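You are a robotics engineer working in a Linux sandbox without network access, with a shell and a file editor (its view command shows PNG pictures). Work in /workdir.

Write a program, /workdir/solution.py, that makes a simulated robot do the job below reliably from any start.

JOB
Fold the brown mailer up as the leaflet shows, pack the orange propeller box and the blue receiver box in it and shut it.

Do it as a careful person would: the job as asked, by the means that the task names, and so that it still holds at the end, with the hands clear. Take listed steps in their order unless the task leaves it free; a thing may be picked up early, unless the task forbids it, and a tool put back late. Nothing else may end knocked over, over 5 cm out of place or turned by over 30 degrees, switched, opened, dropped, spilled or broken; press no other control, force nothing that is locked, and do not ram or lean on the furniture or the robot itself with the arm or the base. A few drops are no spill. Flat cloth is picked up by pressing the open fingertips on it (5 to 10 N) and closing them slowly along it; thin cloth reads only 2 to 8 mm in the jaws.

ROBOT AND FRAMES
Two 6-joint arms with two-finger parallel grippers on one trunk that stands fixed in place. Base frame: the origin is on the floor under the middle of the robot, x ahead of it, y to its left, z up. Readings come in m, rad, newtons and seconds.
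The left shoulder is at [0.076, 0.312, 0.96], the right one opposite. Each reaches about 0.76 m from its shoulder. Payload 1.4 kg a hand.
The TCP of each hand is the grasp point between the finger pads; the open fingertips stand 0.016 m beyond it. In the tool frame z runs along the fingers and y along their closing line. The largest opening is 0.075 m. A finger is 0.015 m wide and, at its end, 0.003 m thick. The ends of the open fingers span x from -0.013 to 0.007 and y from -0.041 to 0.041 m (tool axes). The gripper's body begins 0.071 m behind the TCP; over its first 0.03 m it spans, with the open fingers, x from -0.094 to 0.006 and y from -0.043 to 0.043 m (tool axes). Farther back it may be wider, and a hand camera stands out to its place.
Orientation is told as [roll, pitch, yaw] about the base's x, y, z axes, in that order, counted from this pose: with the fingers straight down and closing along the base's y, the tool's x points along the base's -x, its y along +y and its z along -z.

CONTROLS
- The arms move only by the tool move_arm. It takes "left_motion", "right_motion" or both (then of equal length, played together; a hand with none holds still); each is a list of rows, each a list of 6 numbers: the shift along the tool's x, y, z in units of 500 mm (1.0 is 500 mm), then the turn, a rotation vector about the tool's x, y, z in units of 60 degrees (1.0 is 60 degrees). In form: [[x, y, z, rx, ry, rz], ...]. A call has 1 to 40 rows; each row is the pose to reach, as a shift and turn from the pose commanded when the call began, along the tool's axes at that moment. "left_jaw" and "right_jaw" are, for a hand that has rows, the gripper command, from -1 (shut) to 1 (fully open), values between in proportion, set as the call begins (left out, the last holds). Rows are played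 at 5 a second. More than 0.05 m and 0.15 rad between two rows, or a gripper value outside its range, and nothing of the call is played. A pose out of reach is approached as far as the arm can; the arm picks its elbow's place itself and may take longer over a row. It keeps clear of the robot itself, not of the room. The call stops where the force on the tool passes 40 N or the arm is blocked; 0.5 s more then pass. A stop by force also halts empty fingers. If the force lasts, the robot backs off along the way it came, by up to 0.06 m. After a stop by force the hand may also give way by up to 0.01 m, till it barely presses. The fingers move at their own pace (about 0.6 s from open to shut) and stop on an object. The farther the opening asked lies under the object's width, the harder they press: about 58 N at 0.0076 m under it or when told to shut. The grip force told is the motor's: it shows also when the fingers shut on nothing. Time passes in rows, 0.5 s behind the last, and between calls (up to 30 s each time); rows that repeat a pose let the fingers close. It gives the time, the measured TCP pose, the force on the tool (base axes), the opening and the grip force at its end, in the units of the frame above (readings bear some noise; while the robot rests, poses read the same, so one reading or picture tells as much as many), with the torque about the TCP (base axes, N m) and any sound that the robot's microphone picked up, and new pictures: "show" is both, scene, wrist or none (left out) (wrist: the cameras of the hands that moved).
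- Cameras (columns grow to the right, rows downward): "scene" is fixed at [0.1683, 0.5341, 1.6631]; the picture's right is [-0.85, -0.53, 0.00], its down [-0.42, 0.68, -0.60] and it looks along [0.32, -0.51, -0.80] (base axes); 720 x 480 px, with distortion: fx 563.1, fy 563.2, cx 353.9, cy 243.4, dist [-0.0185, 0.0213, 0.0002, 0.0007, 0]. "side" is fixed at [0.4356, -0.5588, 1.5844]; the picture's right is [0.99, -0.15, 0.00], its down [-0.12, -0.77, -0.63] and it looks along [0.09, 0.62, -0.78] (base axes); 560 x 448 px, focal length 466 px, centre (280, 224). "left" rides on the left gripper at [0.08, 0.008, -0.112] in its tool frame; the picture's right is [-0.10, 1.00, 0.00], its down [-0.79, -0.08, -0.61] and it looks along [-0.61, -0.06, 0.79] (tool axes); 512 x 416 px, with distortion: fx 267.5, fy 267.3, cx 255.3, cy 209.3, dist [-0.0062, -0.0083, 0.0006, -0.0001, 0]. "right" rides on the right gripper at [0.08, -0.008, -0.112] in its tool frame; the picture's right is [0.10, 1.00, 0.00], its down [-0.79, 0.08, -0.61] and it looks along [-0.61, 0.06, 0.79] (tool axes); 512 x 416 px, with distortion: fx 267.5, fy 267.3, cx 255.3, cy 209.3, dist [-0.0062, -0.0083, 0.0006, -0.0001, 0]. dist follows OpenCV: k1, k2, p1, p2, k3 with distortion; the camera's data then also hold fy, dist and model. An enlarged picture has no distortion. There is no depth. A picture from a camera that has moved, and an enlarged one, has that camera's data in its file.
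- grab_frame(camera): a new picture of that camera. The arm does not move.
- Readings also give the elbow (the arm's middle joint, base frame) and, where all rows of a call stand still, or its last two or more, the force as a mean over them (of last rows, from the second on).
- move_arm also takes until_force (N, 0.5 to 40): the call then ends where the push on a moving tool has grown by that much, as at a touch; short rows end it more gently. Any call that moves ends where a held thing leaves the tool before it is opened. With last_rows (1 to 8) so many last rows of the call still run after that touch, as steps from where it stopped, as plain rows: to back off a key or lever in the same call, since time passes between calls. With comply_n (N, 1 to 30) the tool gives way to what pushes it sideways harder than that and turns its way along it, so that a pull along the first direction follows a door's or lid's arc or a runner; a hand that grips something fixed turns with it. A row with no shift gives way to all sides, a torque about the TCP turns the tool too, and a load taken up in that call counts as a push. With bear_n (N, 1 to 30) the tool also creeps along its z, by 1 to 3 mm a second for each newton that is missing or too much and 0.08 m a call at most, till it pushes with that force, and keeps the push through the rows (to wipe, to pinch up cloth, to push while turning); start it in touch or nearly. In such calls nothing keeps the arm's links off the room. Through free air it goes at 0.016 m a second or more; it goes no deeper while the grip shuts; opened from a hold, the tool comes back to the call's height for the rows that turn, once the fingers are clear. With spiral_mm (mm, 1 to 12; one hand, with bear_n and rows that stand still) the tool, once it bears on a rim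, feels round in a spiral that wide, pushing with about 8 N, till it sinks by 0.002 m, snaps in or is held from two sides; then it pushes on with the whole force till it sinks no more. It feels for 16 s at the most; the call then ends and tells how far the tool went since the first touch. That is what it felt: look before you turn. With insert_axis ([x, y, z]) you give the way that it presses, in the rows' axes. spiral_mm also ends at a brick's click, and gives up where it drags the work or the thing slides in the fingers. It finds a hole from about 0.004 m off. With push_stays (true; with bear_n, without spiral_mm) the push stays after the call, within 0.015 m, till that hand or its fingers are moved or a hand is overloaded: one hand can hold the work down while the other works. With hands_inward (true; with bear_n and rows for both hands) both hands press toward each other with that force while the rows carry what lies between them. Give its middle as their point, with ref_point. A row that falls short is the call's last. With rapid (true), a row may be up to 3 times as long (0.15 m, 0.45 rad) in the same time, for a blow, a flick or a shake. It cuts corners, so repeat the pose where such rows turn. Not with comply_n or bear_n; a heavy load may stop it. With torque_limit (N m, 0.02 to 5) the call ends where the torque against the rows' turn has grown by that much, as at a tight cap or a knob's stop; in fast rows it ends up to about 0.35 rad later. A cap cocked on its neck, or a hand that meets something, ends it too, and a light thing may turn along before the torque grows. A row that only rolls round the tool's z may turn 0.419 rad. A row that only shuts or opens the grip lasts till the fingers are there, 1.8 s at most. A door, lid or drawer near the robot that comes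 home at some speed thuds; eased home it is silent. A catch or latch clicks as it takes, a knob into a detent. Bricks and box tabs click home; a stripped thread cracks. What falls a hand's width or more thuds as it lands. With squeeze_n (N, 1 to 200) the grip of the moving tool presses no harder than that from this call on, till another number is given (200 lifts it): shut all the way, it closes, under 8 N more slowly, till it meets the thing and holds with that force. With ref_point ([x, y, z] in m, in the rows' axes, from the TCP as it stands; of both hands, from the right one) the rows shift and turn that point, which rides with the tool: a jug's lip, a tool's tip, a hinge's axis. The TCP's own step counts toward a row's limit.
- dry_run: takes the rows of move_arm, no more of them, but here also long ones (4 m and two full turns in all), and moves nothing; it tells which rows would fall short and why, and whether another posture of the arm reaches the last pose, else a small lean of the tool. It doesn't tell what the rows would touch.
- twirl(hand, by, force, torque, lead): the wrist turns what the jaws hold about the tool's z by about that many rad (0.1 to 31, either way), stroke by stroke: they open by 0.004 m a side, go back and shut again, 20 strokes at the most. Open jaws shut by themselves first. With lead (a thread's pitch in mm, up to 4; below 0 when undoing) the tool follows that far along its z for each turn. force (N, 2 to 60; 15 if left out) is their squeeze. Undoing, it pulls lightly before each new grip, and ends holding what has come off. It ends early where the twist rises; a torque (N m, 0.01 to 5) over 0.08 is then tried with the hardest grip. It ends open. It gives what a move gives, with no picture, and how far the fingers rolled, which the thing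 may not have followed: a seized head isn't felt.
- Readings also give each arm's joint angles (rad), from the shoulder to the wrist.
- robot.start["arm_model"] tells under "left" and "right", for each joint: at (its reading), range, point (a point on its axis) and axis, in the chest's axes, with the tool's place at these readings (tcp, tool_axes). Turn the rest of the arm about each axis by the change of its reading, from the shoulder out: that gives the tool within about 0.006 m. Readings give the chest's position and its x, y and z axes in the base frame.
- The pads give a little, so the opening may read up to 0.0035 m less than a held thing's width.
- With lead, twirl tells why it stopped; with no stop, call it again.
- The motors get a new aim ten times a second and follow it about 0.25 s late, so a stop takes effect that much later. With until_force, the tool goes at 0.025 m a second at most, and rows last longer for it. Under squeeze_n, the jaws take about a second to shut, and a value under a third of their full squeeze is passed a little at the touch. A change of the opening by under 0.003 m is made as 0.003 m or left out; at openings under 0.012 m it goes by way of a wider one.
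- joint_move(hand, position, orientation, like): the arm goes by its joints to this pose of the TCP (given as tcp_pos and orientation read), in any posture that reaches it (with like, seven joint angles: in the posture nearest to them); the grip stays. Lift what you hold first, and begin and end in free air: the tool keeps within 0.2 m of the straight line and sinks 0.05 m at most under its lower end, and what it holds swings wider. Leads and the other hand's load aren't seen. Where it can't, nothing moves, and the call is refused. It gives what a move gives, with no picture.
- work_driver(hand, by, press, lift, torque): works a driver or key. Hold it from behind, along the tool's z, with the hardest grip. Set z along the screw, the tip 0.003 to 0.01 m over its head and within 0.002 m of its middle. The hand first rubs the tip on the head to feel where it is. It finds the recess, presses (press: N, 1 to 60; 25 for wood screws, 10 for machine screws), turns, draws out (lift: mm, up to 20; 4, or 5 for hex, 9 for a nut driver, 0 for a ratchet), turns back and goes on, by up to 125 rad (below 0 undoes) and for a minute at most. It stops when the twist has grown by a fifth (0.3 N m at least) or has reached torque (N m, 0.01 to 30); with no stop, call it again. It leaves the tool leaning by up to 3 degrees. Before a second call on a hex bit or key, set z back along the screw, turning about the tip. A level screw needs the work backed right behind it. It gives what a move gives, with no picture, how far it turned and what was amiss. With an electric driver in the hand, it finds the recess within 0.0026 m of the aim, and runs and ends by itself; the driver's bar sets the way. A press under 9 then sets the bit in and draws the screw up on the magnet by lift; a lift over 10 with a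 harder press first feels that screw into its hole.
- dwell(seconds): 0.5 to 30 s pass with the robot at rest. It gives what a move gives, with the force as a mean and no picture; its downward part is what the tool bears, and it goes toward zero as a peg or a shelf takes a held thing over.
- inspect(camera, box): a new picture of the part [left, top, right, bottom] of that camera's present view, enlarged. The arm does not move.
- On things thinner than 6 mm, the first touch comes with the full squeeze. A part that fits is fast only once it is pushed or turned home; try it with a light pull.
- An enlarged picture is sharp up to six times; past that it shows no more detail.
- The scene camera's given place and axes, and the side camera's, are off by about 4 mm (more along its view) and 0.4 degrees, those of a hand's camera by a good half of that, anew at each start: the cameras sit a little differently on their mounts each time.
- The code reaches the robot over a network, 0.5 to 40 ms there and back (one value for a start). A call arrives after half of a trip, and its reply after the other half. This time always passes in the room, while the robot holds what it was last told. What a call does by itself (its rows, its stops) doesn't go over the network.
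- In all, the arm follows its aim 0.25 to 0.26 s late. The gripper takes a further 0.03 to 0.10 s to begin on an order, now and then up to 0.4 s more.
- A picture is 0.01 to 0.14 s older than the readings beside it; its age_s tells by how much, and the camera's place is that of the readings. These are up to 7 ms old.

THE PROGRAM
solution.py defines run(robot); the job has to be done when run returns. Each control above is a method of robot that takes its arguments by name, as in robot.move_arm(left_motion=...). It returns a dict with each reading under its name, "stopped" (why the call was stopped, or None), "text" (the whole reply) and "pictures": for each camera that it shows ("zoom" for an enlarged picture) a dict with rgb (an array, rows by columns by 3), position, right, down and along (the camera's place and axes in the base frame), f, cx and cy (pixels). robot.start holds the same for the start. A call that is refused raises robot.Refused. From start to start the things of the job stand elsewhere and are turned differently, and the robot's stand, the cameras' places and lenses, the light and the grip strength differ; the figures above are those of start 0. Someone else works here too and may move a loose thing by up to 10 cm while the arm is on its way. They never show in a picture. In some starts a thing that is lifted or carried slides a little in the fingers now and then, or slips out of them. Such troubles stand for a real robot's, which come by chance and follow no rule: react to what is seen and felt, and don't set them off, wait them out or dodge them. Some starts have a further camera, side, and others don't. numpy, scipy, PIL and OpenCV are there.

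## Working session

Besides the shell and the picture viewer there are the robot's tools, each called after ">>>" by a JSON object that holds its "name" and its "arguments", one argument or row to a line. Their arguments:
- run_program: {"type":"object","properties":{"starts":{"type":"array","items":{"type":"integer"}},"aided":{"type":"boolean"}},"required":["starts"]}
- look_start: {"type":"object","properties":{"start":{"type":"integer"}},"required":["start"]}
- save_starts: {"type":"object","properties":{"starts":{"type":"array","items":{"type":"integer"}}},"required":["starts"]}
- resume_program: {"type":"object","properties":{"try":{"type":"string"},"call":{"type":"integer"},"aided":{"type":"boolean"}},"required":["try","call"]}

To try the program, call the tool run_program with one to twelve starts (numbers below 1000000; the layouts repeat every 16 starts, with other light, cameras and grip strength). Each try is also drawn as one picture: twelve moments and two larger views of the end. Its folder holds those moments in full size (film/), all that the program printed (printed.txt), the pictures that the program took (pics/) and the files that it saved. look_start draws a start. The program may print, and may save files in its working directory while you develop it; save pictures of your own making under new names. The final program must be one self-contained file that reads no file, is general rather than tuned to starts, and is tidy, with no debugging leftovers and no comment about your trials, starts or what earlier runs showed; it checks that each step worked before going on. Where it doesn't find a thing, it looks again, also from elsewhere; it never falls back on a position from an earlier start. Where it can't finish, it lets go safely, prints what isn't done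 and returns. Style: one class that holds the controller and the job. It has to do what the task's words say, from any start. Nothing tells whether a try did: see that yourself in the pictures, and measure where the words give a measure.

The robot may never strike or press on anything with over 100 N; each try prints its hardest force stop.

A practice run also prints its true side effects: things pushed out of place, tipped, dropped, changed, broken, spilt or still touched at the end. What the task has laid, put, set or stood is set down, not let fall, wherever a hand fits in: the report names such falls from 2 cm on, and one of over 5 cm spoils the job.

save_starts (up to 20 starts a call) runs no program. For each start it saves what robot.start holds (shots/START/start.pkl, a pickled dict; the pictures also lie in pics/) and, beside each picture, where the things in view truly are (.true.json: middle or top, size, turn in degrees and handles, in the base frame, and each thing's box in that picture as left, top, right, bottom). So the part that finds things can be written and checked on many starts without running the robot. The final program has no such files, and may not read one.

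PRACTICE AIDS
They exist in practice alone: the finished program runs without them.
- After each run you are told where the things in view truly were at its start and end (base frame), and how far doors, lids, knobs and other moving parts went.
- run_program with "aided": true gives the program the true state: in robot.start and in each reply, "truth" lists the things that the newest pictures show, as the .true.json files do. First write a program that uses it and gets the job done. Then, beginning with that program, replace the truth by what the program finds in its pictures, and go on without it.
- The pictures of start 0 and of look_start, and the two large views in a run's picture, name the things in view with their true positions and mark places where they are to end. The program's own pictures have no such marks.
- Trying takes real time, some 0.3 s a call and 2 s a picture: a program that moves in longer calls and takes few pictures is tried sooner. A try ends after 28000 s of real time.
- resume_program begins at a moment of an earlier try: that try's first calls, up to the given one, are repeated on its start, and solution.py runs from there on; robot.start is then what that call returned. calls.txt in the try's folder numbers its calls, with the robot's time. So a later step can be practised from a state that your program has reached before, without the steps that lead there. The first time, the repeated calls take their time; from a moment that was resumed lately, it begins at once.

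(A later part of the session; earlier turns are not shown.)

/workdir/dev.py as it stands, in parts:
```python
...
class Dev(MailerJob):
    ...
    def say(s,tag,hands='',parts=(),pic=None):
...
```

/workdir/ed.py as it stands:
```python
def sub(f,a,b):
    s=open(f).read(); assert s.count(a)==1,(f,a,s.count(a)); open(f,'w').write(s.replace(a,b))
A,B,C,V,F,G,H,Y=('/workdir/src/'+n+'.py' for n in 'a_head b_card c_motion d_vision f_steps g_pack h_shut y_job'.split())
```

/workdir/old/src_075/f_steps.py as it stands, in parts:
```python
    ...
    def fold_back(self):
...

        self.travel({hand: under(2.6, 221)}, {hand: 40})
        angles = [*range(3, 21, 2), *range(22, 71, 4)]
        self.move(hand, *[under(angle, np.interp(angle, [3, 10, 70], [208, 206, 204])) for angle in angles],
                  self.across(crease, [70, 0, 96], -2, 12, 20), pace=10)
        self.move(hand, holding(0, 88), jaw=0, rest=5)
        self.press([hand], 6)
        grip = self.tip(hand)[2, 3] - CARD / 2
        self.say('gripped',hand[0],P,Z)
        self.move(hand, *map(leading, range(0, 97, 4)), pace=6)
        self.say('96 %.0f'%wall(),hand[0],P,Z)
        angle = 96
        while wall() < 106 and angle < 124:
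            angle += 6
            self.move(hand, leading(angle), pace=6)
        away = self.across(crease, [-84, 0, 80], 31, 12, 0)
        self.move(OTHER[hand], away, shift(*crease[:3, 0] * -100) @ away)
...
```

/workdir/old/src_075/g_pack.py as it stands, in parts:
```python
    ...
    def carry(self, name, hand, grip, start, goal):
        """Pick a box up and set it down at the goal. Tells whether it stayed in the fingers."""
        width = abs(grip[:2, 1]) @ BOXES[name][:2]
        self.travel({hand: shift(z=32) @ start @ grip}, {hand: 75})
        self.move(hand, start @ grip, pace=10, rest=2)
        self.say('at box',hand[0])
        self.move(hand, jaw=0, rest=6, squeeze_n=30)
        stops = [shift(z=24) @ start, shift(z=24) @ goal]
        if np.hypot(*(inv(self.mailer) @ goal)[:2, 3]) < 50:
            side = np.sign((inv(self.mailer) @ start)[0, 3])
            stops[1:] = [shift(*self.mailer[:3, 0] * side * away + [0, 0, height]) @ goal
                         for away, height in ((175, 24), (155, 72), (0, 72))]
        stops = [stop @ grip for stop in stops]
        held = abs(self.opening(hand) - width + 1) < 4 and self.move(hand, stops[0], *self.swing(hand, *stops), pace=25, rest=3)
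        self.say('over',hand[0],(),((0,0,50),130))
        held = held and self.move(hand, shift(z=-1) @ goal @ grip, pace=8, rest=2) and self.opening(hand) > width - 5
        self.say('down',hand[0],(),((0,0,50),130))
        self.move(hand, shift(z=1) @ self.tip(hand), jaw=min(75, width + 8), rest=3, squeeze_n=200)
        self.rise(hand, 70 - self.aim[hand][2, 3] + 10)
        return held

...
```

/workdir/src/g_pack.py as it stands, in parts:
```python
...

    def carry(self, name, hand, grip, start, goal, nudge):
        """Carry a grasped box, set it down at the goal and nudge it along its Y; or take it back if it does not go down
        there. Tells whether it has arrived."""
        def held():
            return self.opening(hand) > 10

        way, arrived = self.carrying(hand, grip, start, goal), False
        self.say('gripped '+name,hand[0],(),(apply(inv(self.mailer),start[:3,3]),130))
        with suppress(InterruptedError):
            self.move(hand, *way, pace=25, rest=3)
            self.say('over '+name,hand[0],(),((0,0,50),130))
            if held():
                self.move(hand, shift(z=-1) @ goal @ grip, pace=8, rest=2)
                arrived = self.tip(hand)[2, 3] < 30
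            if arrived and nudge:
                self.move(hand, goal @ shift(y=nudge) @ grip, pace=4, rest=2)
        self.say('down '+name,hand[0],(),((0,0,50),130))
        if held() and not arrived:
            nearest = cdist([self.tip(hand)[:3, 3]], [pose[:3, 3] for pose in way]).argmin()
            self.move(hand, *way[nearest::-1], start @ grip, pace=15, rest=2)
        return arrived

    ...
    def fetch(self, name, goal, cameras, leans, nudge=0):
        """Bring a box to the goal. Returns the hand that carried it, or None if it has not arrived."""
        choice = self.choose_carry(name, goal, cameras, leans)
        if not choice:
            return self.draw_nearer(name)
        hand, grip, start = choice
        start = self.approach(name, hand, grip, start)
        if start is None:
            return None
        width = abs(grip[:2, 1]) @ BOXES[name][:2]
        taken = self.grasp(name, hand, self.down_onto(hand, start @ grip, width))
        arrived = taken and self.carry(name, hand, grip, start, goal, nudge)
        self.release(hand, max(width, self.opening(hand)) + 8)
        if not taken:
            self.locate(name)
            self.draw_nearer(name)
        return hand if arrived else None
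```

```bash
cd /workdir && cat src/d_vision.py && cat mk.py dev.py
```

```text
    # ---------------------------------------------------------------- seeing

    def camera_pose(self, camera, given):
        if camera in SIDE:
            given = self.true_pose(camera, given @ inv(self.seat[camera])) @ self.seat[camera]
        return given @ twist(self.skew[camera])

    def mask_arms(self, camera, view):
        view.camera, view.pose, view.free = camera, self.camera_pose(camera, view.given), np.ones_like(view.light)
        for hand in SIDE:
            pose, width = self.tip(hand), self.opening(hand)
            if hand == camera:
                view.free[int(0.72 * len(view.free)):] = 0
                for side in (1, -1):
                    corners = project(view, apply(pose, (FINGER_HULL + [0, width / 2, 0]) * [1, side, 1]))
                    cv2.fillConvexPoly(view.free, cv2.convexHull(corners.astype(np.int32)), 0)
                continue
            balls = np.vstack([self.balls(hand, pose, width), self.upper_arm(hand, pose)])
            depths = (balls[:, :3] - view.pose[:3, 3]) @ view.pose[:3, 2]
            for pixel, radius, depth in zip(project(view, balls[:, :3]), balls[:, 3] + 9, depths):
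                if depth > radius:
                    cv2.circle(view.free, pixel.astype(int).tolist(), int(radius * view.focal[0] / depth), 0, -1)
        return view

    def outline(self):
        frames = panel_frames(self.fold).values()
        return [apply(self.mailer @ frame, BLANK.points[row[::2]]) for frame, row in zip(frames, BLANK.rows)]

    def in_sight(self, camera):
        """The share of the mailer that no arm hides from a fixed camera."""
        view = self.mask_arms(camera, self.fixed[camera])
        return sample(view.free, project(view, np.vstack(self.outline()))).mean()

    def see(self, camera, margin=None):
        """A new view. With a margin, that of a fixed camera is enlarged to the mailer and so much around it."""
        if margin and camera in self.fixed:
            view, points = self.fixed[camera], np.vstack(self.outline())
            pixels = np.vstack([project(view, points + margin * step) for step in np.vstack([np.eye(3), -np.eye(3)])])
            box = np.clip([pixels.min(0), pixels.max(0)], 0, view.free.shape[::-1]).astype(int)
            if np.ptp(box, axis=0).min() > 40:
                reply = self.robot.inspect(camera=camera, box=box.ravel().tolist())
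                return self.mask_arms(camera, make_view(reply['pictures']['zoom']))
        return self.mask_arms(camera, make_view(self.robot.grab_frame(camera=camera)['pictures'][camera]))

    def paint(self, views, thing, on_card=False):
        """Prepare the views for tracking a thing. The wood around the mat has the colour of the card, so it tells nothing."""
        for view in views:
            view.colour = view.match = colour_of(thing, view, on_card)
            if thing == 'mailer':
                behind = on_table(view, np.dstack(np.indices(view.free.shape)[::-1]))[..., :2]
                on_mat = ((behind > self.mat[0] + 8) & (behind < self.mat[1] - 8)).all(-1)
                view.match = np.where(on_mat, view.colour, np.minimum(view.colour, 0))
            else:
                size = int(8 * view.focal[0] / view.pose[2, 3]) | 1
                view.colour = view.match = cv2.morphologyEx(view.colour, cv2.MORPH_CLOSE, np.ones((size, size)))
        return views

    def vantages(self):
        """Bring the hands to one place after another from which the table can be seen."""
        for x, y, camera in ((300, 330, 150), (390, 190, 170), (330, 400, 180), (420, 260, 120)):
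            goals = {hand: hand_pose([x, y * side, 165], camera * side, 14) for hand, side in SIDE.items()}
            self.travel(goals, dict.fromkeys(SIDE, 75))
            yield

    def find_mat(self, views):
        """Find the rectangle of the mat's size that is bluest just within its edge and least so around it."""
        blue, cells = plan(views, lambda view: colour_of('mat', view)), MAT_SIZE[::-1] // 4
        inner, whole, outer = (cv2.boxFilter(blue, -1, (cells + grow).tolist(), normalize=False, borderType=cv2.BORDER_CONSTANT)
                               for grow in (-8, 0, 8))
        _, contrast, _, (column, row) = cv2.minMaxLoc((2 * whole - inner - outer) / (8 * cells.sum()))
        self.mat = PLAN[row, column] + np.outer([-0.5, 0.5], MAT_SIZE)
        return contrast > 0.5

    def find_blank(self):
        """Find the mat and the flat blank with the fixed cameras."""
        views = []
        for _ in self.vantages():
            views += [self.see(camera) for camera in self.fixed]
            if self.find_mat(views):
                self.mailer, score = search(plan(self.paint(views, 'mailer'), lambda view: view.match), BLANK.chart >= 0, 16, 4)
                if score > 0.5:
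                    self.seen_at = self.mailer
                    return
        raise RuntimeError('the flat mailer is not to be seen')

    def find_box(self, name, views):
        """Look for a box in each view, and try what each suggests against them all. Returns the share of its outline that
        was found."""
        def suggestion(view):
            image = plan([view], lambda view: view.match, height)
            image[((PLAN < self.mat[0] - 100) | (PLAN > self.mat[1] + 100)).any(-1)] = -1
            return search(image, sheet.chart == 0, 12, 10)

        def fit(guess):
            def shape(values):
                return guess @ shift(*values[:2], height - CARD) @ turn('z', values[2]), dict.fromkeys(sheet.parents, -90)

            result = track(views, sheet, shape, np.array([8, 8, 8.0]))
            result.pose = shift(z=CARD - height) @ shape(result.values)[0]
            return result

        sheet, height = BOX_SHEETS[name], BOXES[name][2]
        guesses = [guess for guess, score in map(suggestion, self.paint(views, name)) if score > 0.33]
        if not guesses:
            return 0
        best = max((fit(guess @ turn('z', swing)) for guess in guesses for swing in (0, 90)), key=lambda result: result.score)
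        self.box[name] = best.pose
        self.note('box', name, best.score, best.found)
        return best.found

    def locate(self, name):
        if not any(self.find_box(name, [self.see(camera) for camera in self.skew]) > 0.17 for _ in self.vantages()):
            raise RuntimeError(f'the {name} box is not to be seen')

    def expect(self, panel, angle, doubt, failed=None):
        """Note the angle that a step should have left a crease at, and the angle if it has failed."""
        self.fold[panel], self.doubt[panel] = angle, doubt
        if failed is not None:
            self.otherwise[panel] = failed

    def fit_mailer(self, views, pose, fold, stray, doubts):
        def shape(values):
            loose = {panel: fold[panel] + value for panel, value in zip(doubts, values[3:])}
            return pose @ shift(*values[:2]) @ turn('z', values[2]), {**fold, **loose}

        index = {panel: 3 + number for number, panel in enumerate(doubts)}
        pairs = [(index[BLANK.parents[panel]], index[panel]) for panel in index
                 if BLANK.parents[panel] in index and not panel.endswith(('ear', 'wing'))]
        fit = track(views, BLANK, shape, np.array([stray, stray, stray / 2.5, *doubts.values()]), pairs)
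        fit.pose, fit.fold = shape(fit.values)
        return fit

    def look(self, *hands, stray=8, shaded=0.0):
        """Measure the mailer's pose and its loose creases with the fixed cameras and those of these hands. The share of its
        edges that must be found is less by the share that is `shaded`."""
        def best(poses, stray):
            fits = [self.fit_mailer(views, pose, fold, stray, self.doubt) for pose in poses for fold in folds]
            return max(fits, key=lambda fit: fit.score)

        def take_views(margin):
            return self.paint([self.see(camera, margin) for camera in (*hands, *self.fixed)
                               if camera in SIDE or self.in_sight(camera) > 0.2], 'mailer')

        twofold = max(abs(self.fold[panel] - self.otherwise[panel]) for panel in FLAT) > 6
        folds = [self.fold, self.otherwise] if twofold else [self.fold]
        views = take_views(3 * stray + 10)
        fit = best([self.mailer], stray)
        self.note('look', views, stray, fit)
        if fit.found + shaded < 0.38 or np.hypot(*fit.values[:2]) > 2.5 * stray:
            views = take_views(150)
            self.mailer = best([self.mailer, self.seen_at], 45).pose
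            views = take_views(40)
            fit = best([self.mailer, fit.pose], 8)
            self.note('look', views, 45, fit)
        if fit.found + shaded < self.least_found:
            raise InterruptedError('the mailer is not to be seen')
        self.mailer = self.seen_at = fit.pose
        self.fold, self.otherwise, self.doubt = fit.fold, dict(fit.fold), dict.fromkeys(self.doubt, 4.0)
        return views

    def stand_by(self, *hands, out=60, height=30):
        """Bring the hands to their own sides of the mailer, where their cameras see it."""
        x, y = max(350, self.mailer[0, 3]), self.mailer[1, 3]
        goals = {hand: hand_pose([x, y + out * SIDE[hand], height], 180, 15, 38 * SIDE[hand]) @ shift(25, 0, -150)
                 for hand in hands}
        self.travel(goals, dict.fromkeys(hands, 75))

    def watch(self, *hands, stray=8, **place):
        self.stand_by(*hands, **place)
        return self.look(*hands, stray=stray)

    # ---------------------------------------------------------------- calibration

    def viewpoints(self, hand, count):
        """Poses from which a hand's camera sees the blank, with the joints spread as widely as they can be."""
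        side, middle, obstacles = SIDE[hand], apply(self.mailer, [0, 48, 0]), self.obstacles([OTHER[hand]])
        poses = [hand_pose(middle + [x, y * side, 0], camera * side, lean, tilt) @ shift(25, 0, -back)
                 for x, y, back in ((-70, 0, 150), (-10, 70, 130), (-10, -20, 170)) for camera in range(60, 241, 30)
                 for lean in (-12, 12, 38) for tilt in (-42, -20, 0, 20, 42)]
        poses = [pose for pose in poses if self.solve(hand, pose)[1] > 0.15 and self.gap(hand, pose, 75, obstacles) > 40]
        joints = np.array([self.solve(hand, pose)[0] for pose in poses]) * [2, 1.5, 1.5, 1, 1, 0.6]
        chosen = [joints[:, 5].argmin()]
        while len(chosen) < count:
            chosen.append(cdist(joints, joints[chosen]).min(1).argmax())
        return [poses[index] for index in sorted(chosen, key=lambda index: joints[index, 5])]

    def sight_blank(self, view):
        """The flat blank's pose before a camera, and the weights of that measurement; None if it is not clearly seen."""
        def shape(values):
            return self.mailer @ twist(values / scale), FLAT

        scale = np.repeat([1, 180 / np.pi], 3)
        fit = track(self.paint([view], 'mailer'), BLANK, shape, np.array([20, 20, 14, 2.5, 2.5, 4]))
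        spread = (inv(fit.information) + np.diag(np.repeat([0.5, 0.15], 3) ** 2)) / np.outer(scale, scale)
        self.note('sight', view, fit.found, fit.values)
        return (view, inv(view.pose) @ shape(fit.values)[0], inv(np.linalg.cholesky(spread))) if fit.found > 0.35 else None

    def adjust(self, sights, apexes):
        """Fit the errors of both arms and all cameras to the sights of the blank. Returns the share that agrees."""
        def take_on(values):
            values = values * doubt
            self.mailer = blank @ shift(*values[:2]) @ turn('z', values[2])
            self.error = dict(zip(SIDE, values[3:51].reshape(2, 24)))
            self.skew = dict(zip(self.skew, values[51:].reshape(-1, 6)))

        def misses(values):
            take_on(values)
            poses = [weights @ untwist(inv(self.camera_pose(view.camera, view.given) @ seen) @ self.mailer)
                     for view, seen, weights in sights]
            tips = [apply(inv(self.seat[hand] @ twist(self.skew[hand])), FINGER_APEX * [[1, -1, 1], [1, 1, 1]]) for hand in apexes]
            fingers = [tip[:, :2] / tip[:, 2:] - rays for tip, rays in zip(tips, apexes.values())]
            return np.r_[np.ravel(poses), np.ravel(fingers) / 0.002, values]

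        arm = np.repeat([0.05, 0.01, 1.0, 0.005, 10, 0.02], [6, 6, 3, 3, 3, 3])
        cameras = [np.repeat([2.3, 0.0045] if camera in SIDE else [5, 0.008], 3) for camera in self.skew]
        blank, doubt = self.mailer, np.concatenate([[15, 15, 3], arm, arm, *cameras])
        values = np.zeros(len(doubt))
        for loss in ('soft_l1', 'cauchy'):
            values = least_squares(misses, values, loss=loss, f_scale=2.5, max_nfev=8).x
        return np.mean(np.linalg.norm(misses(values)[:6 * len(sights)].reshape(-1, 6), axis=1) < 7)

    def calibrate(self):
        """Measure the arms and the cameras against the flat blank. Tells whether the measurements agree."""
        sights, apexes, clearest = [], {}, dict.fromkeys(self.fixed, 0.3)
        for hand in SIDE:
            self.park(OTHER[hand])
            views = []
            for pose in self.viewpoints(hand, 11):
                self.travel({hand: pose}, {hand: 75})
                views.append(self.see(hand))
                for camera in self.fixed:
                    if self.in_sight(camera) > clearest[camera] + 0.15:
                        clearest[camera] = self.in_sight(camera)
                        sights.append(self.sight_blank(self.see(camera, 45)))
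            sights += map(self.sight_blank, views)
            view, backdrop = views[-1], np.percentile([np.exp(view.light) for view in views], 75, axis=0)
            guesses = project(view, apply(self.tip(hand), FINGER_APEX * [[1, -1, 1], [1, 1, 1]]))
            apexes[hand] = (np.array([finger_apex(backdrop, guess) for guess in guesses]) - view.centre) / view.focal
        sights = [sight for sight in sights if sight]
        self.note('cal', sights, apexes)
        agreeing = self.adjust(sights, apexes)
        self.aim = {hand: self.true_pose(hand, self.command[hand]) for hand in SIDE}
        return agreeing > 0.8 and min(sum(view.camera == hand for view, *_ in sights) for hand in SIDE) >= 7
import sys,glob,base64,zlib,pickle,os,re
a=sys.argv[1:]
s=''.join(open(f).read() for f in sorted(glob.glob('src/*.py')) if a and not f.endswith('z_run.py') or not a)
if a:
    ck={}
    for run,name in zip(a[1::2],a[2::2]):
        for d in sorted(glob.glob(f'runs/{run}*')):
            if os.path.exists(f'{d}/ck_{name}.pkl'):
                b=open(f'{d}/ck_{name}.pkl','rb').read(); o=pickle.loads(b)
                t=[float(l.split()[1]) for l in open(f'{d}/calls.txt') if l.split()[0]==str(o['_n'])]
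                ck[t[0] if t else o['_reply']['time_s']]=base64.b64encode(zlib.compress(b)).decode(); print('try',os.path.basename(d),'call',o['_n'],t)
    s+='\n'+f'CK={ck!r}\n'+open('dev.py').read()+open(a[0]).read()
else:
    s=re.sub(r'(?m)^ *(self\.say\(|self\.note\(|P=\[).*\n','',s)
open('solution.py','w').write(s); compile(s,'s','exec')
# ---- development harness
import pickle, base64, zlib, time
from scipy.spatial import cKDTree
np.set_printoptions(precision=1,suppress=True,linewidth=200)
class Proxy:
    def __init__(s,r,n=0): s.dry=0; s._r=r; s.n=n; s.start=r.start; s.Refused=r.Refused; s.truth={}; s.note(r.start)
    def note(s,o):
        for t in o.get('truth',[]) if isinstance(o,dict) else []: s.truth[t['name']]=t
    def __getattr__(s,k):
        f=getattr(s._r,k)
        def g(**kw):
            if k=='move_arm' and getattr(s,'dry',0):
                t=s._r.dry_run(**{a:b for a,b in kw.items() if a.endswith('motion')})['text']; s.n+=1
                if 'short' in t and 'no row' not in t.lower(): print('DRY',s.n,'gap',round(s.dry),t[:150])
            s.n+=1; o=f(**kw); s.note(o)
            if k in('inspect','grab_frame'): s.pic=o['pictures']['zoom' if k=='inspect' else kw['camera']]
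            if k=='move_arm':
                if o['stopped']: print('STOP',s.n,o['stopped'][:150])
                elif not o['text'].startswith('time_s'): print('NOTE',s.n,o['text'].split('time_s')[0][:250])
                for w in ('click','thud','crack','sound'):
                    if w in o['text']: i=o['text'].find(w); print('SOUND',s.n,o['text'][max(0,i-30):i+50].replace('\n',' ')); break
            return o
        return g
def _i(v): return ','.join(str(round(float(x))) for x in v)
def tname(n):
    return 'brown mailer '+{'front':'front wall','back':'back wall','tuck':'tuck flap'}.get(n,n).replace('outer','outer wall').replace('inner','inner wall').replace(' top',' wall top').replace('wing','lid wing')
def _box(lo,hi,st):
    g=[np.linspace(a,b,max(2,int(np.ceil((b-a)/st))+1)) for a,b in zip(lo,hi)]
    P=np.stack(np.meshgrid(*g,indexing='ij'),-1).reshape(-1,3); return P[((P==lo)|(P==hi)).any(1)]
def _cyl(a,b,r,st):
    a,b=np.array(a,float),np.array(b,float); d=b-a; L=np.linalg.norm(d); d/=L
    u=np.cross(d,[.3,.5,.81]); u/=np.linalg.norm(u); v=np.cross(d,u); t=np.linspace(0,2*np.pi,int(2*np.pi*r/st)+1)[:-1]
    ring=np.outer(np.cos(t),u)+np.outer(np.sin(t),v)
    return np.vstack([a+d*s+ring*r for s in np.linspace(0,L,int(L/st)+2)]+[a+ring[::2]*r/2,b+ring[::2]*r/2,[a,b]])
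def _fing():
    P=[]
    for d in np.r_[0,3,7,np.arange(12,85,6)]:
        x0=np.interp(d,[0,16,40,58,68,72,90],[-8,-20,-40,-60,-90,-95,-95]); x1=np.interp(d,[0,30],[4.5,6]); t=np.interp(d,[0,30,75,90],[3,9.5,25,25])
        for x in np.linspace(x0,x1,int((x1-x0)/7)+2):
            tt=3+(t-3)*np.clip((x-x0)/(-20-x0+1e-9),.45,1) if x<-20 else t
            P+=[(x,0,-d),(x,tt,-d)]+([(x,tt/2,-d)] if tt>10 and x in(x0,x1) else [])
    return np.array(P)
_F=_fing()
_B={sg:np.vstack([_box([-94,-43,-101],[6,43,-87],10),_cyl([-48,0,-101],[-48,0,-206],30,11),_box([-104,-15,-128],[-80,15,-91],10),_box([-15,-6+8*sg,-135],[66,6+8*sg,-123],12),_box([66,-13+8*sg,-146],[97,13+8*sg,-115],10)]) for sg in(1,-1)}
def cloud(j,h,T,w,arm=True):
    P=apply(T,np.vstack([_F+[0,w/2,0],(_F+[0,w/2,0])*[1,-1,1],_B[SIDE[h]]]))
    if not arm: return P
    S,E,G,W,_=j.links(h,j.solve(h,T)[0]); y=S[:3,1]; A=lambda F,*p:apply(F,p)
    return np.vstack([P,_cyl(A(G,25,0,-74),A(G,90,0,-74),33,14),_cyl(A(G,35,0,-44),G[:3,3],30,16),_cyl(G[:3,3]-y*42,G[:3,3]+y*42,36,16),_cyl(G[:3,3],A(E,-60,0,0),36,20),_cyl(E[:3,3]-y*50,E[:3,3]+y*50,50,22)])
PANELS={n:(a,b,c,np.c_[o,np.zeros(len(o))]) for n,(a,b,c,o) in mailer_panels().items()}
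def pframes(ang):
    T={}
    for n,(par,c,a,_) in PANELS.items():
        H=turn('z',a)@shift(c); T[n]=shift(z=.75) if par is None else T[par]@H@turn('y',-ang.get(n,0))@inv(H)
    return T
def polydist(P,poly):
    a=poly[:,:2]; b=np.roll(a,-1,0); d=b-a; v=P[:,None,:2]-a
    t=np.clip((v*d).sum(-1)/(d*d).sum(-1),0,1); e=np.linalg.norm(v-t[...,None]*d,axis=-1).min(1)
    cr=((a[:,1]>P[:,None,1])!=(b[:,1]>P[:,None,1]))&(v[...,0]<v[...,1]*d[:,0]/(d[:,1]+1e-12))
    return np.hypot(np.where(cr.sum(1)%2,0,e),P[:,2])
def shelfgap(P):
    e=np.stack([P[:,0]-172,P[:,2]-155],1); return (np.linalg.norm(np.maximum(e,0),axis=1)+np.minimum(e.max(1),0)).min()
def cardgap(j,P,ang,lim=12):
    T=pframes(ang); g={n:polydist(apply(inv(j.mailer@T[n]),P),PANELS[n][3]).min() for n in PANELS}
    return {n:round(float(v)) for n,v in g.items() if v<lim}
class Dev(MailerJob):
    AIDED=True; CHECK=True
    def play(s,paths,jaws=None,**o):
        if s.CHECK:
            n=max(map(len,paths.values())); w={h:(jaws or {}).get(h,s.opening(h)) for h in SIDE}; lo=dict(gap=999,shelf=999,slack=9)
            for i in sorted({*range(0,n,3),n-1}):
                T={h:paths[h][min(i,len(paths[h])-1)] if h in paths else s.aim[h] for h in SIDE}
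                P={h:cloud(s,h,T[h],w[h]) for h in SIDE}
                lo['gap']=min(lo['gap'],cKDTree(P['left']).query(P['right'][::2],distance_upper_bound=60)[0].min())
                for h in paths: lo['shelf']=min(lo['shelf'],shelfgap(P[h])); lo['slack']=min(lo['slack'],s.joints_for(h,T[h])[1])
            s.robot.dry=lo['gap']<45 and lo['gap']
            if lo['gap']<12 or lo['shelf']<3 or lo['slack']<.02: print('WARN',s.robot.n+1,list(paths),{k:round(float(v),2) for k,v in lo.items()})
        r=MailerJob.play(s,paths,jaws,**o)
        for h in paths:
            e=s.tip(h)[:3,3]-s.aim[h][:3,3]
            if np.linalg.norm(e)>20 and len(paths[h])>1 and paths[h][-1] is paths[h][-2]: print('FAR',s.robot.n,h,e,np.round(s.reply[h+'_force']))
        return r
    def local_tip(s,h): return inv(s.mailer)@s.tip(h)
    def usecal(s,st):
        for h in SIDE:
            c=CAL[st,h]; tool=shift(z=-16)@twist(np.r_[np.array(c['tp'])*1000,c['tr']])@shift(z=16)
            s.error[h]=np.r_[c['off'],c['sag'],untwist(tool),np.array(c['bp'])*1000,c['br']]; s.aim[h]=s.true_pose(h,s.command[h])
    def zoom(s,p=(0,0,30),half=150,cam=None):
        cam=cam or getattr(s,'CAM','scene'); pics=s.__dict__.setdefault('_pics',{})
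        if cam not in pics: pics[cam]={k:v for k,v in s.robot.grab_frame(camera=cam)['pictures'][cam].items() if k!='rgb'}
        c=pics[cam]; d=(apply(s.mailer,p)+[0,0,740])/1000-c['position']; z=d@c['along']; u,v=c['f']*(d@c['right'])/z+c['cx'],c['f']*(d@c['down'])/z+c['cy']; r=c['f']*half/1000/z
        W,H=(720,480) if cam=='scene' else (560,448)
        return s.robot.inspect(camera=cam,box=[int(max(0,u-r)),int(max(0,v-r)),int(min(W,u+r)),int(min(H,v+r))])
    def true_state(s):
        t=s.robot.truth; m=t['brown mailer']
        return shift(m['centre'][0]*1000,m['centre'][1]*1000)@turn('z',m['yaw']),{n:t[tname(n)]['now'] if tname(n) in t else 0. for n in PANELS}
    def true_boxes(s):
        for n,k in (('orange','orange propeller box'),('blue','blue receiver box')):
            t=s.robot.truth[k]; s.box[n]=shift(t['centre'][0]*1000,t['centre'][1]*1000,t['foot_top_z'][0]*1000-740)@turn('z',t['yaw'])
    def boxes(s):
        keep=dict(s.box); s.true_boxes(); M=s.true_state()[0]
        print({n:(_i((inv(M)@b)[:3,3]),round(heading((inv(M)@b)[:,0]))) for n,b in s.box.items()}); s.box=keep
    def cheat(s,*a,**k):
        s.zoom(*a,**k); s.mailer,s.fold=s.true_state()
    def say(s,tag,hands='',parts=(),pic=None):
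        if not getattr(s,'VERB',0): return
        if pic is not None: s.zoom(*pic)
        out=[s.robot.n,tag]
        for h in SIDE:
            if h[0] in hands:
                p=s.local_tip(h)[:3,3]; out+=[h[0],_i(p),'e',_i(p-(inv(s.mailer)@s.aim[h])[:3,3]),'F',_i(s.mailer[:3,:3].T@s.reply[h+'_force']),'w',round(s.opening(h))]
        if parts and 'brown mailer' in s.robot.truth:
            M,f=s.true_state(); D=inv(s.mailer)@M; out+=['|',_i([f[n] for n in parts]),'|',_i([*D[:2,3],heading(D[:,0]),s.robot.truth['brown mailer']['tilt']])]
        for n,k in (('orange','orange propeller box'),('blue','blue receiver box')):
            if str(tag).endswith(n) and k in s.robot.truth: t=s.robot.truth[k]; out+=['box',_i(apply(inv(s.tip('left' if hands=='l' else 'right')),np.array(t['centre'])*1000-[0,0,740])),'tilt',t.get('tilt')]
        print(*out)
    def check(s,name):
        d={k:v for k,v in s.__dict__.items() if k not in('robot','reply','start','fixed')}; d['_fixed']={c:_strip(v) for c,v in s.fixed.items()}; d['_shape']={c:v.free.shape for c,v in s.fixed.items()}; d['_n']=s.robot.n; d['_reply']={k:v for k,v in s.reply.items() if k not in('pictures','truth','text')}; d['_truth']=s.robot.truth
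        pickle.dump(d,open(f'ck_{name}.pkl','wb')); print('CK',name,s.robot.n,'t',s.reply['time_s'])
def begin(robot,cls=None):
    if not CK: return (cls or Dev)(Proxy(robot))
    j=object.__new__(cls or Dev); j.robot=Proxy(robot); j.reply=robot.dwell(seconds=.5); restore(j,pickle.loads(zlib.decompress(base64.b64decode(CK[min(CK,key=lambda t:abs(t+.6-j.reply['time_s']))])))); j.robot.n+=1; return j
def restore(j,d):
    j.robot.n=d.pop('_n'); j.robot.truth=d.pop('_truth'); j.fixed=d.pop('_fixed'); last=d.pop('_reply')
    if 'left_tcp_pos' not in j.reply: j.reply=last
    for c,sh in d.pop('_shape').items(): j.fixed[c].light=j.fixed[c].free=np.ones(sh,np.float32)
    j.adrift=set(); j.least_found=.3; j.__dict__.update(d)
def _strip(v): return SimpleNamespace(**{k:x for k,x in v.__dict__.items() if k in('camera','given','pose','focal','centre','call','pic')})
def _see(s,*a):
    v=MailerJob.see(s,*a); v.call=s.robot.n; p=s.robot.pic; v.pic={**p,'rgb':cv2.imencode('.jpg',p['rgb'],[cv2.IMWRITE_JPEG_QUALITY,94,cv2.IMWRITE_JPEG_SAMPLING_FACTOR,cv2.IMWRITE_JPEG_SAMPLING_FACTOR_444])[1]}; return v
def _note(s,kind,*a):
    t=s.robot.truth
    if kind=='box':
        name,score,found=a; k={'orange':'orange propeller box','blue':'blue receiver box'}[name]; o=[]
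        if k in t: o=[s.box[name][:2,3]-np.array(t[k]['centre'][:2])*1000,round(wrap(heading(s.box[name][:,0])-t[k]['yaw'],180))]
        print(s.robot.n,'box',name,'%.2f %.2f'%(score,found),*o)
    if kind=='interrupted': print(s.robot.n,'INTERRUPTED',a[0],[f'{f.name}:{f.lineno}' for f in traceback.extract_tb(a[0].__traceback__)][1:6])
    if kind=='packed': print(s.robot.n,'packed',a[0],_i(np.array(a[1])*100))
    if kind=='sight': s.__dict__.setdefault('_q',[]).append(f'{a[0].camera[:2]}{a[1]*100:.0f}')
    if kind=='cal':
        print('sights',len(s._q),'worst',sorted(s._q,key=lambda q:q[2:])[:3]); s._q=[]
        pickle.dump(dict(sights=[(_strip(v),p,w) for v,p,w in a[0]],apexes=a[1],mailer=s.mailer,mat=s.mat,seat=s.seat,skew=s.skew,truth=t),open('cal_%d.pkl'%s.robot.n,'wb'))
    if kind=='look':
        views,stray,fit=a; found,pose,fold=fit.found,fit.pose,fit.fold; o=[]
        d={k:v for k,v in s.__dict__.items() if k not in('robot','fixed')}; d['reply']={k:v for k,v in s.reply.items() if k not in('pictures','truth','text')}
        pickle.dump(dict(state=d,views=[_strip(v) for v in views],stray=stray,truth=t),open('look_%d.pkl'%s.robot.n,'wb'))
        if 'brown mailer' in t:
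            M,f=s.true_state(); D=inv(M)@pose; e={n:round(fold[n]-f[n]) for n in f if abs(fold[n]-f[n])>(8 if 'ear' in n else 5)}
            o=[D[:2,3],round(heading(D[:,0])),e or '']
        if np.hypot(*fit.values[:2])>9 and stray<10 or abs(fit.values[2])>3.5 and stray<10: print(s.robot.n,'moved',_i(fit.values[:3]),[f.name for f in traceback.extract_stack()[-5:-2]])
        if not getattr(s,'QUIET',0) or found<.4 or stray==45 or o and (o[2] or np.abs(o[0]-s.__dict__.setdefault('_off',o[0])).max()>3): print(s.robot.n,'look',''.join(v.camera[1] for v in views),'%.2f'%found,*o)
Dev.see=_see; Dev.note=_note
STAGES=['prepare','clear_way','raise_front','raise_back','fold_ears','raise_sides','roll_sides','pack','clear_front','fold_wings','fold_tuck','shut']
import builtins,traceback
def print(*a,**k):
    if __name__=='__main__': return builtins.print(*a,**k)
    with open('log.txt','a') as f: builtins.print(*a,file=f)
def stages(j,first=0,last=12):
    s=None
    try:
        for s in STAGES[first:last]:
            j.work_through(getattr(j,s)); j.check(s)
            if s in STAGES[7:11]: j.boxes()
        if last==12: j.park(*SIDE)
        builtins.print('OK')
    except RuntimeError as e: print('UNFINISHED',e); builtins.print('UNFINISHED',s,e)
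    except Exception: print(traceback.format_exc()); builtins.print('CRASH',s,traceback.format_exc()[-300:])
    print({n.replace('left ','L').replace('right ','R'):round(v) for n,v in j.true_state()[1].items() if abs(v)>2})
```

```bash
cd /workdir && cat > /tmp/e.py <<'EOF'
from ed import *
sub(G,"def carry(self, name, hand, grip, start, goal, nudge):","def carry(self, hand, grip, start, goal, nudge):")
sub(G,"self.say('gripped '+name,","self.say('gripped',")
sub(G,"self.say('over '+name,","self.say('over',")
sub(G,"self.say('down '+name,","self.say('down',")
sub(G,"self.carry(name, hand, grip, start, goal, nudge)","self.carry(hand, grip, start, goal, nudge)")
EOF
PYTHONPATH=. python /tmp/e.py && python mk.py && python lint.py; cat rp.py; cat x.py; ls runs | grep -E '^10[0-5]' | tr '\n' ' '; ls runs/105_start157 runs/105_start139 | grep -v look_ | tr '\n' ' '
```

```text
unused def __init__
exec(open('off.py').read())
from util import loadpic,sheet as csheet
import time,json
def looks(run): return sorted(glob.glob(f'runs/{run}*/look_*.pkl'),key=lambda f:(f.split('/')[1],int(f.split('_')[-1][:-4])))
def load(f,ids=None):
    d=pickle.load(open(f,'rb')); j=object.__new__(Dev); j.__dict__.update(d['state']); j.robot=SimpleNamespace(truth=d['truth'],n=0); views=[]
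    for k,v in enumerate(d['views']):
        if ids: p=loadpic(glob.glob(f.rsplit('/',1)[0]+f'/pics/{ids+k:03d}_*.png')[0])
        else: p={**v.pic,'rgb':cv2.imdecode(v.pic['rgb'],1)}
        w=j.mask_arms(v.camera,make_view(p)); w.rgb=p['rgb']; views.append(w)
    return j,views,d['stray']
def errs(j,pose,fold,lim=3.5):
    M,f=j.true_state(); D=inv(M)@pose
    return D[:2,3],round(heading(D[:,0])),{n.replace('left ','L').replace('right ','R'):(round(fold[n]),round(f[n])) for n in f if abs(fold[n]-f[n])>lim}
def show(views,pose,fold,sheet=BLANK,px=700,path='v/a.png'):
    ims=[]
    for v in views:
        im=(v.rgb*(.55+.45*v.free[...,None])).astype(np.uint8); c,m,o,w=draw(v,sheet,pose,fold)
        for i in np.nonzero(w>0)[0]: cv2.line(im,*[tuple((c[k]*16).astype(int).tolist()) for k in (i,sheet.following[i])],(255,0,0),1,cv2.LINE_AA,4)
        ims.append(cv2.resize(im,None,fx=px/max(im.shape),fy=px/max(im.shape),interpolation=cv2.INTER_AREA))
    csheet(ims,min(len(ims),1400//px),path)
def run(robot):
    j=begin(robot); j.VERB=1; j.QUIET=1; stages(j)
100_start113 100_start116 100_start117 100_start118 100_start119 100_start120 100_start121 100_start122 100_start123 100_start124 100_start125 100_start126 101_start110 101_start123 101_start126 102_start110 102_start111 102_start126 102_start14 102_start15 102_start31 103_start127 103_start128 103_start129 103_start130 103_start131 103_start132 103_start133 103_start134 103_start135 103_start136 103_start142 103_start143 104_start137 104_start138 104_start139 104_start140 104_start141 104_start149 104_start153 104_start154 104_start155 104_start156 104_start157 104_start158 105_start139 105_start154 105_start157 105_start158 runs/105_start139: cal_53.pkl calls.txt ck_clear_way.pkl ck_fold_ears.pkl ck_prepare.pkl ck_raise_back.pkl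 ck_raise_front.pkl ck_raise_sides.pkl ck_roll_sides.pkl film film.png log.txt pics printed.txt solution.py  runs/105_start157: cal_53.pkl calls.txt ck_clear_way.pkl ck_fold_ears.pkl ck_fold_tuck.pkl ck_fold_wings.pkl ck_pack.pkl ck_prepare.pkl ck_raise_back.pkl ck_raise_front.pkl ck_raise_sides.pkl ck_roll_sides.pkl ck_shut.pkl film film.png log.txt pics printed.txt solution.py 
```

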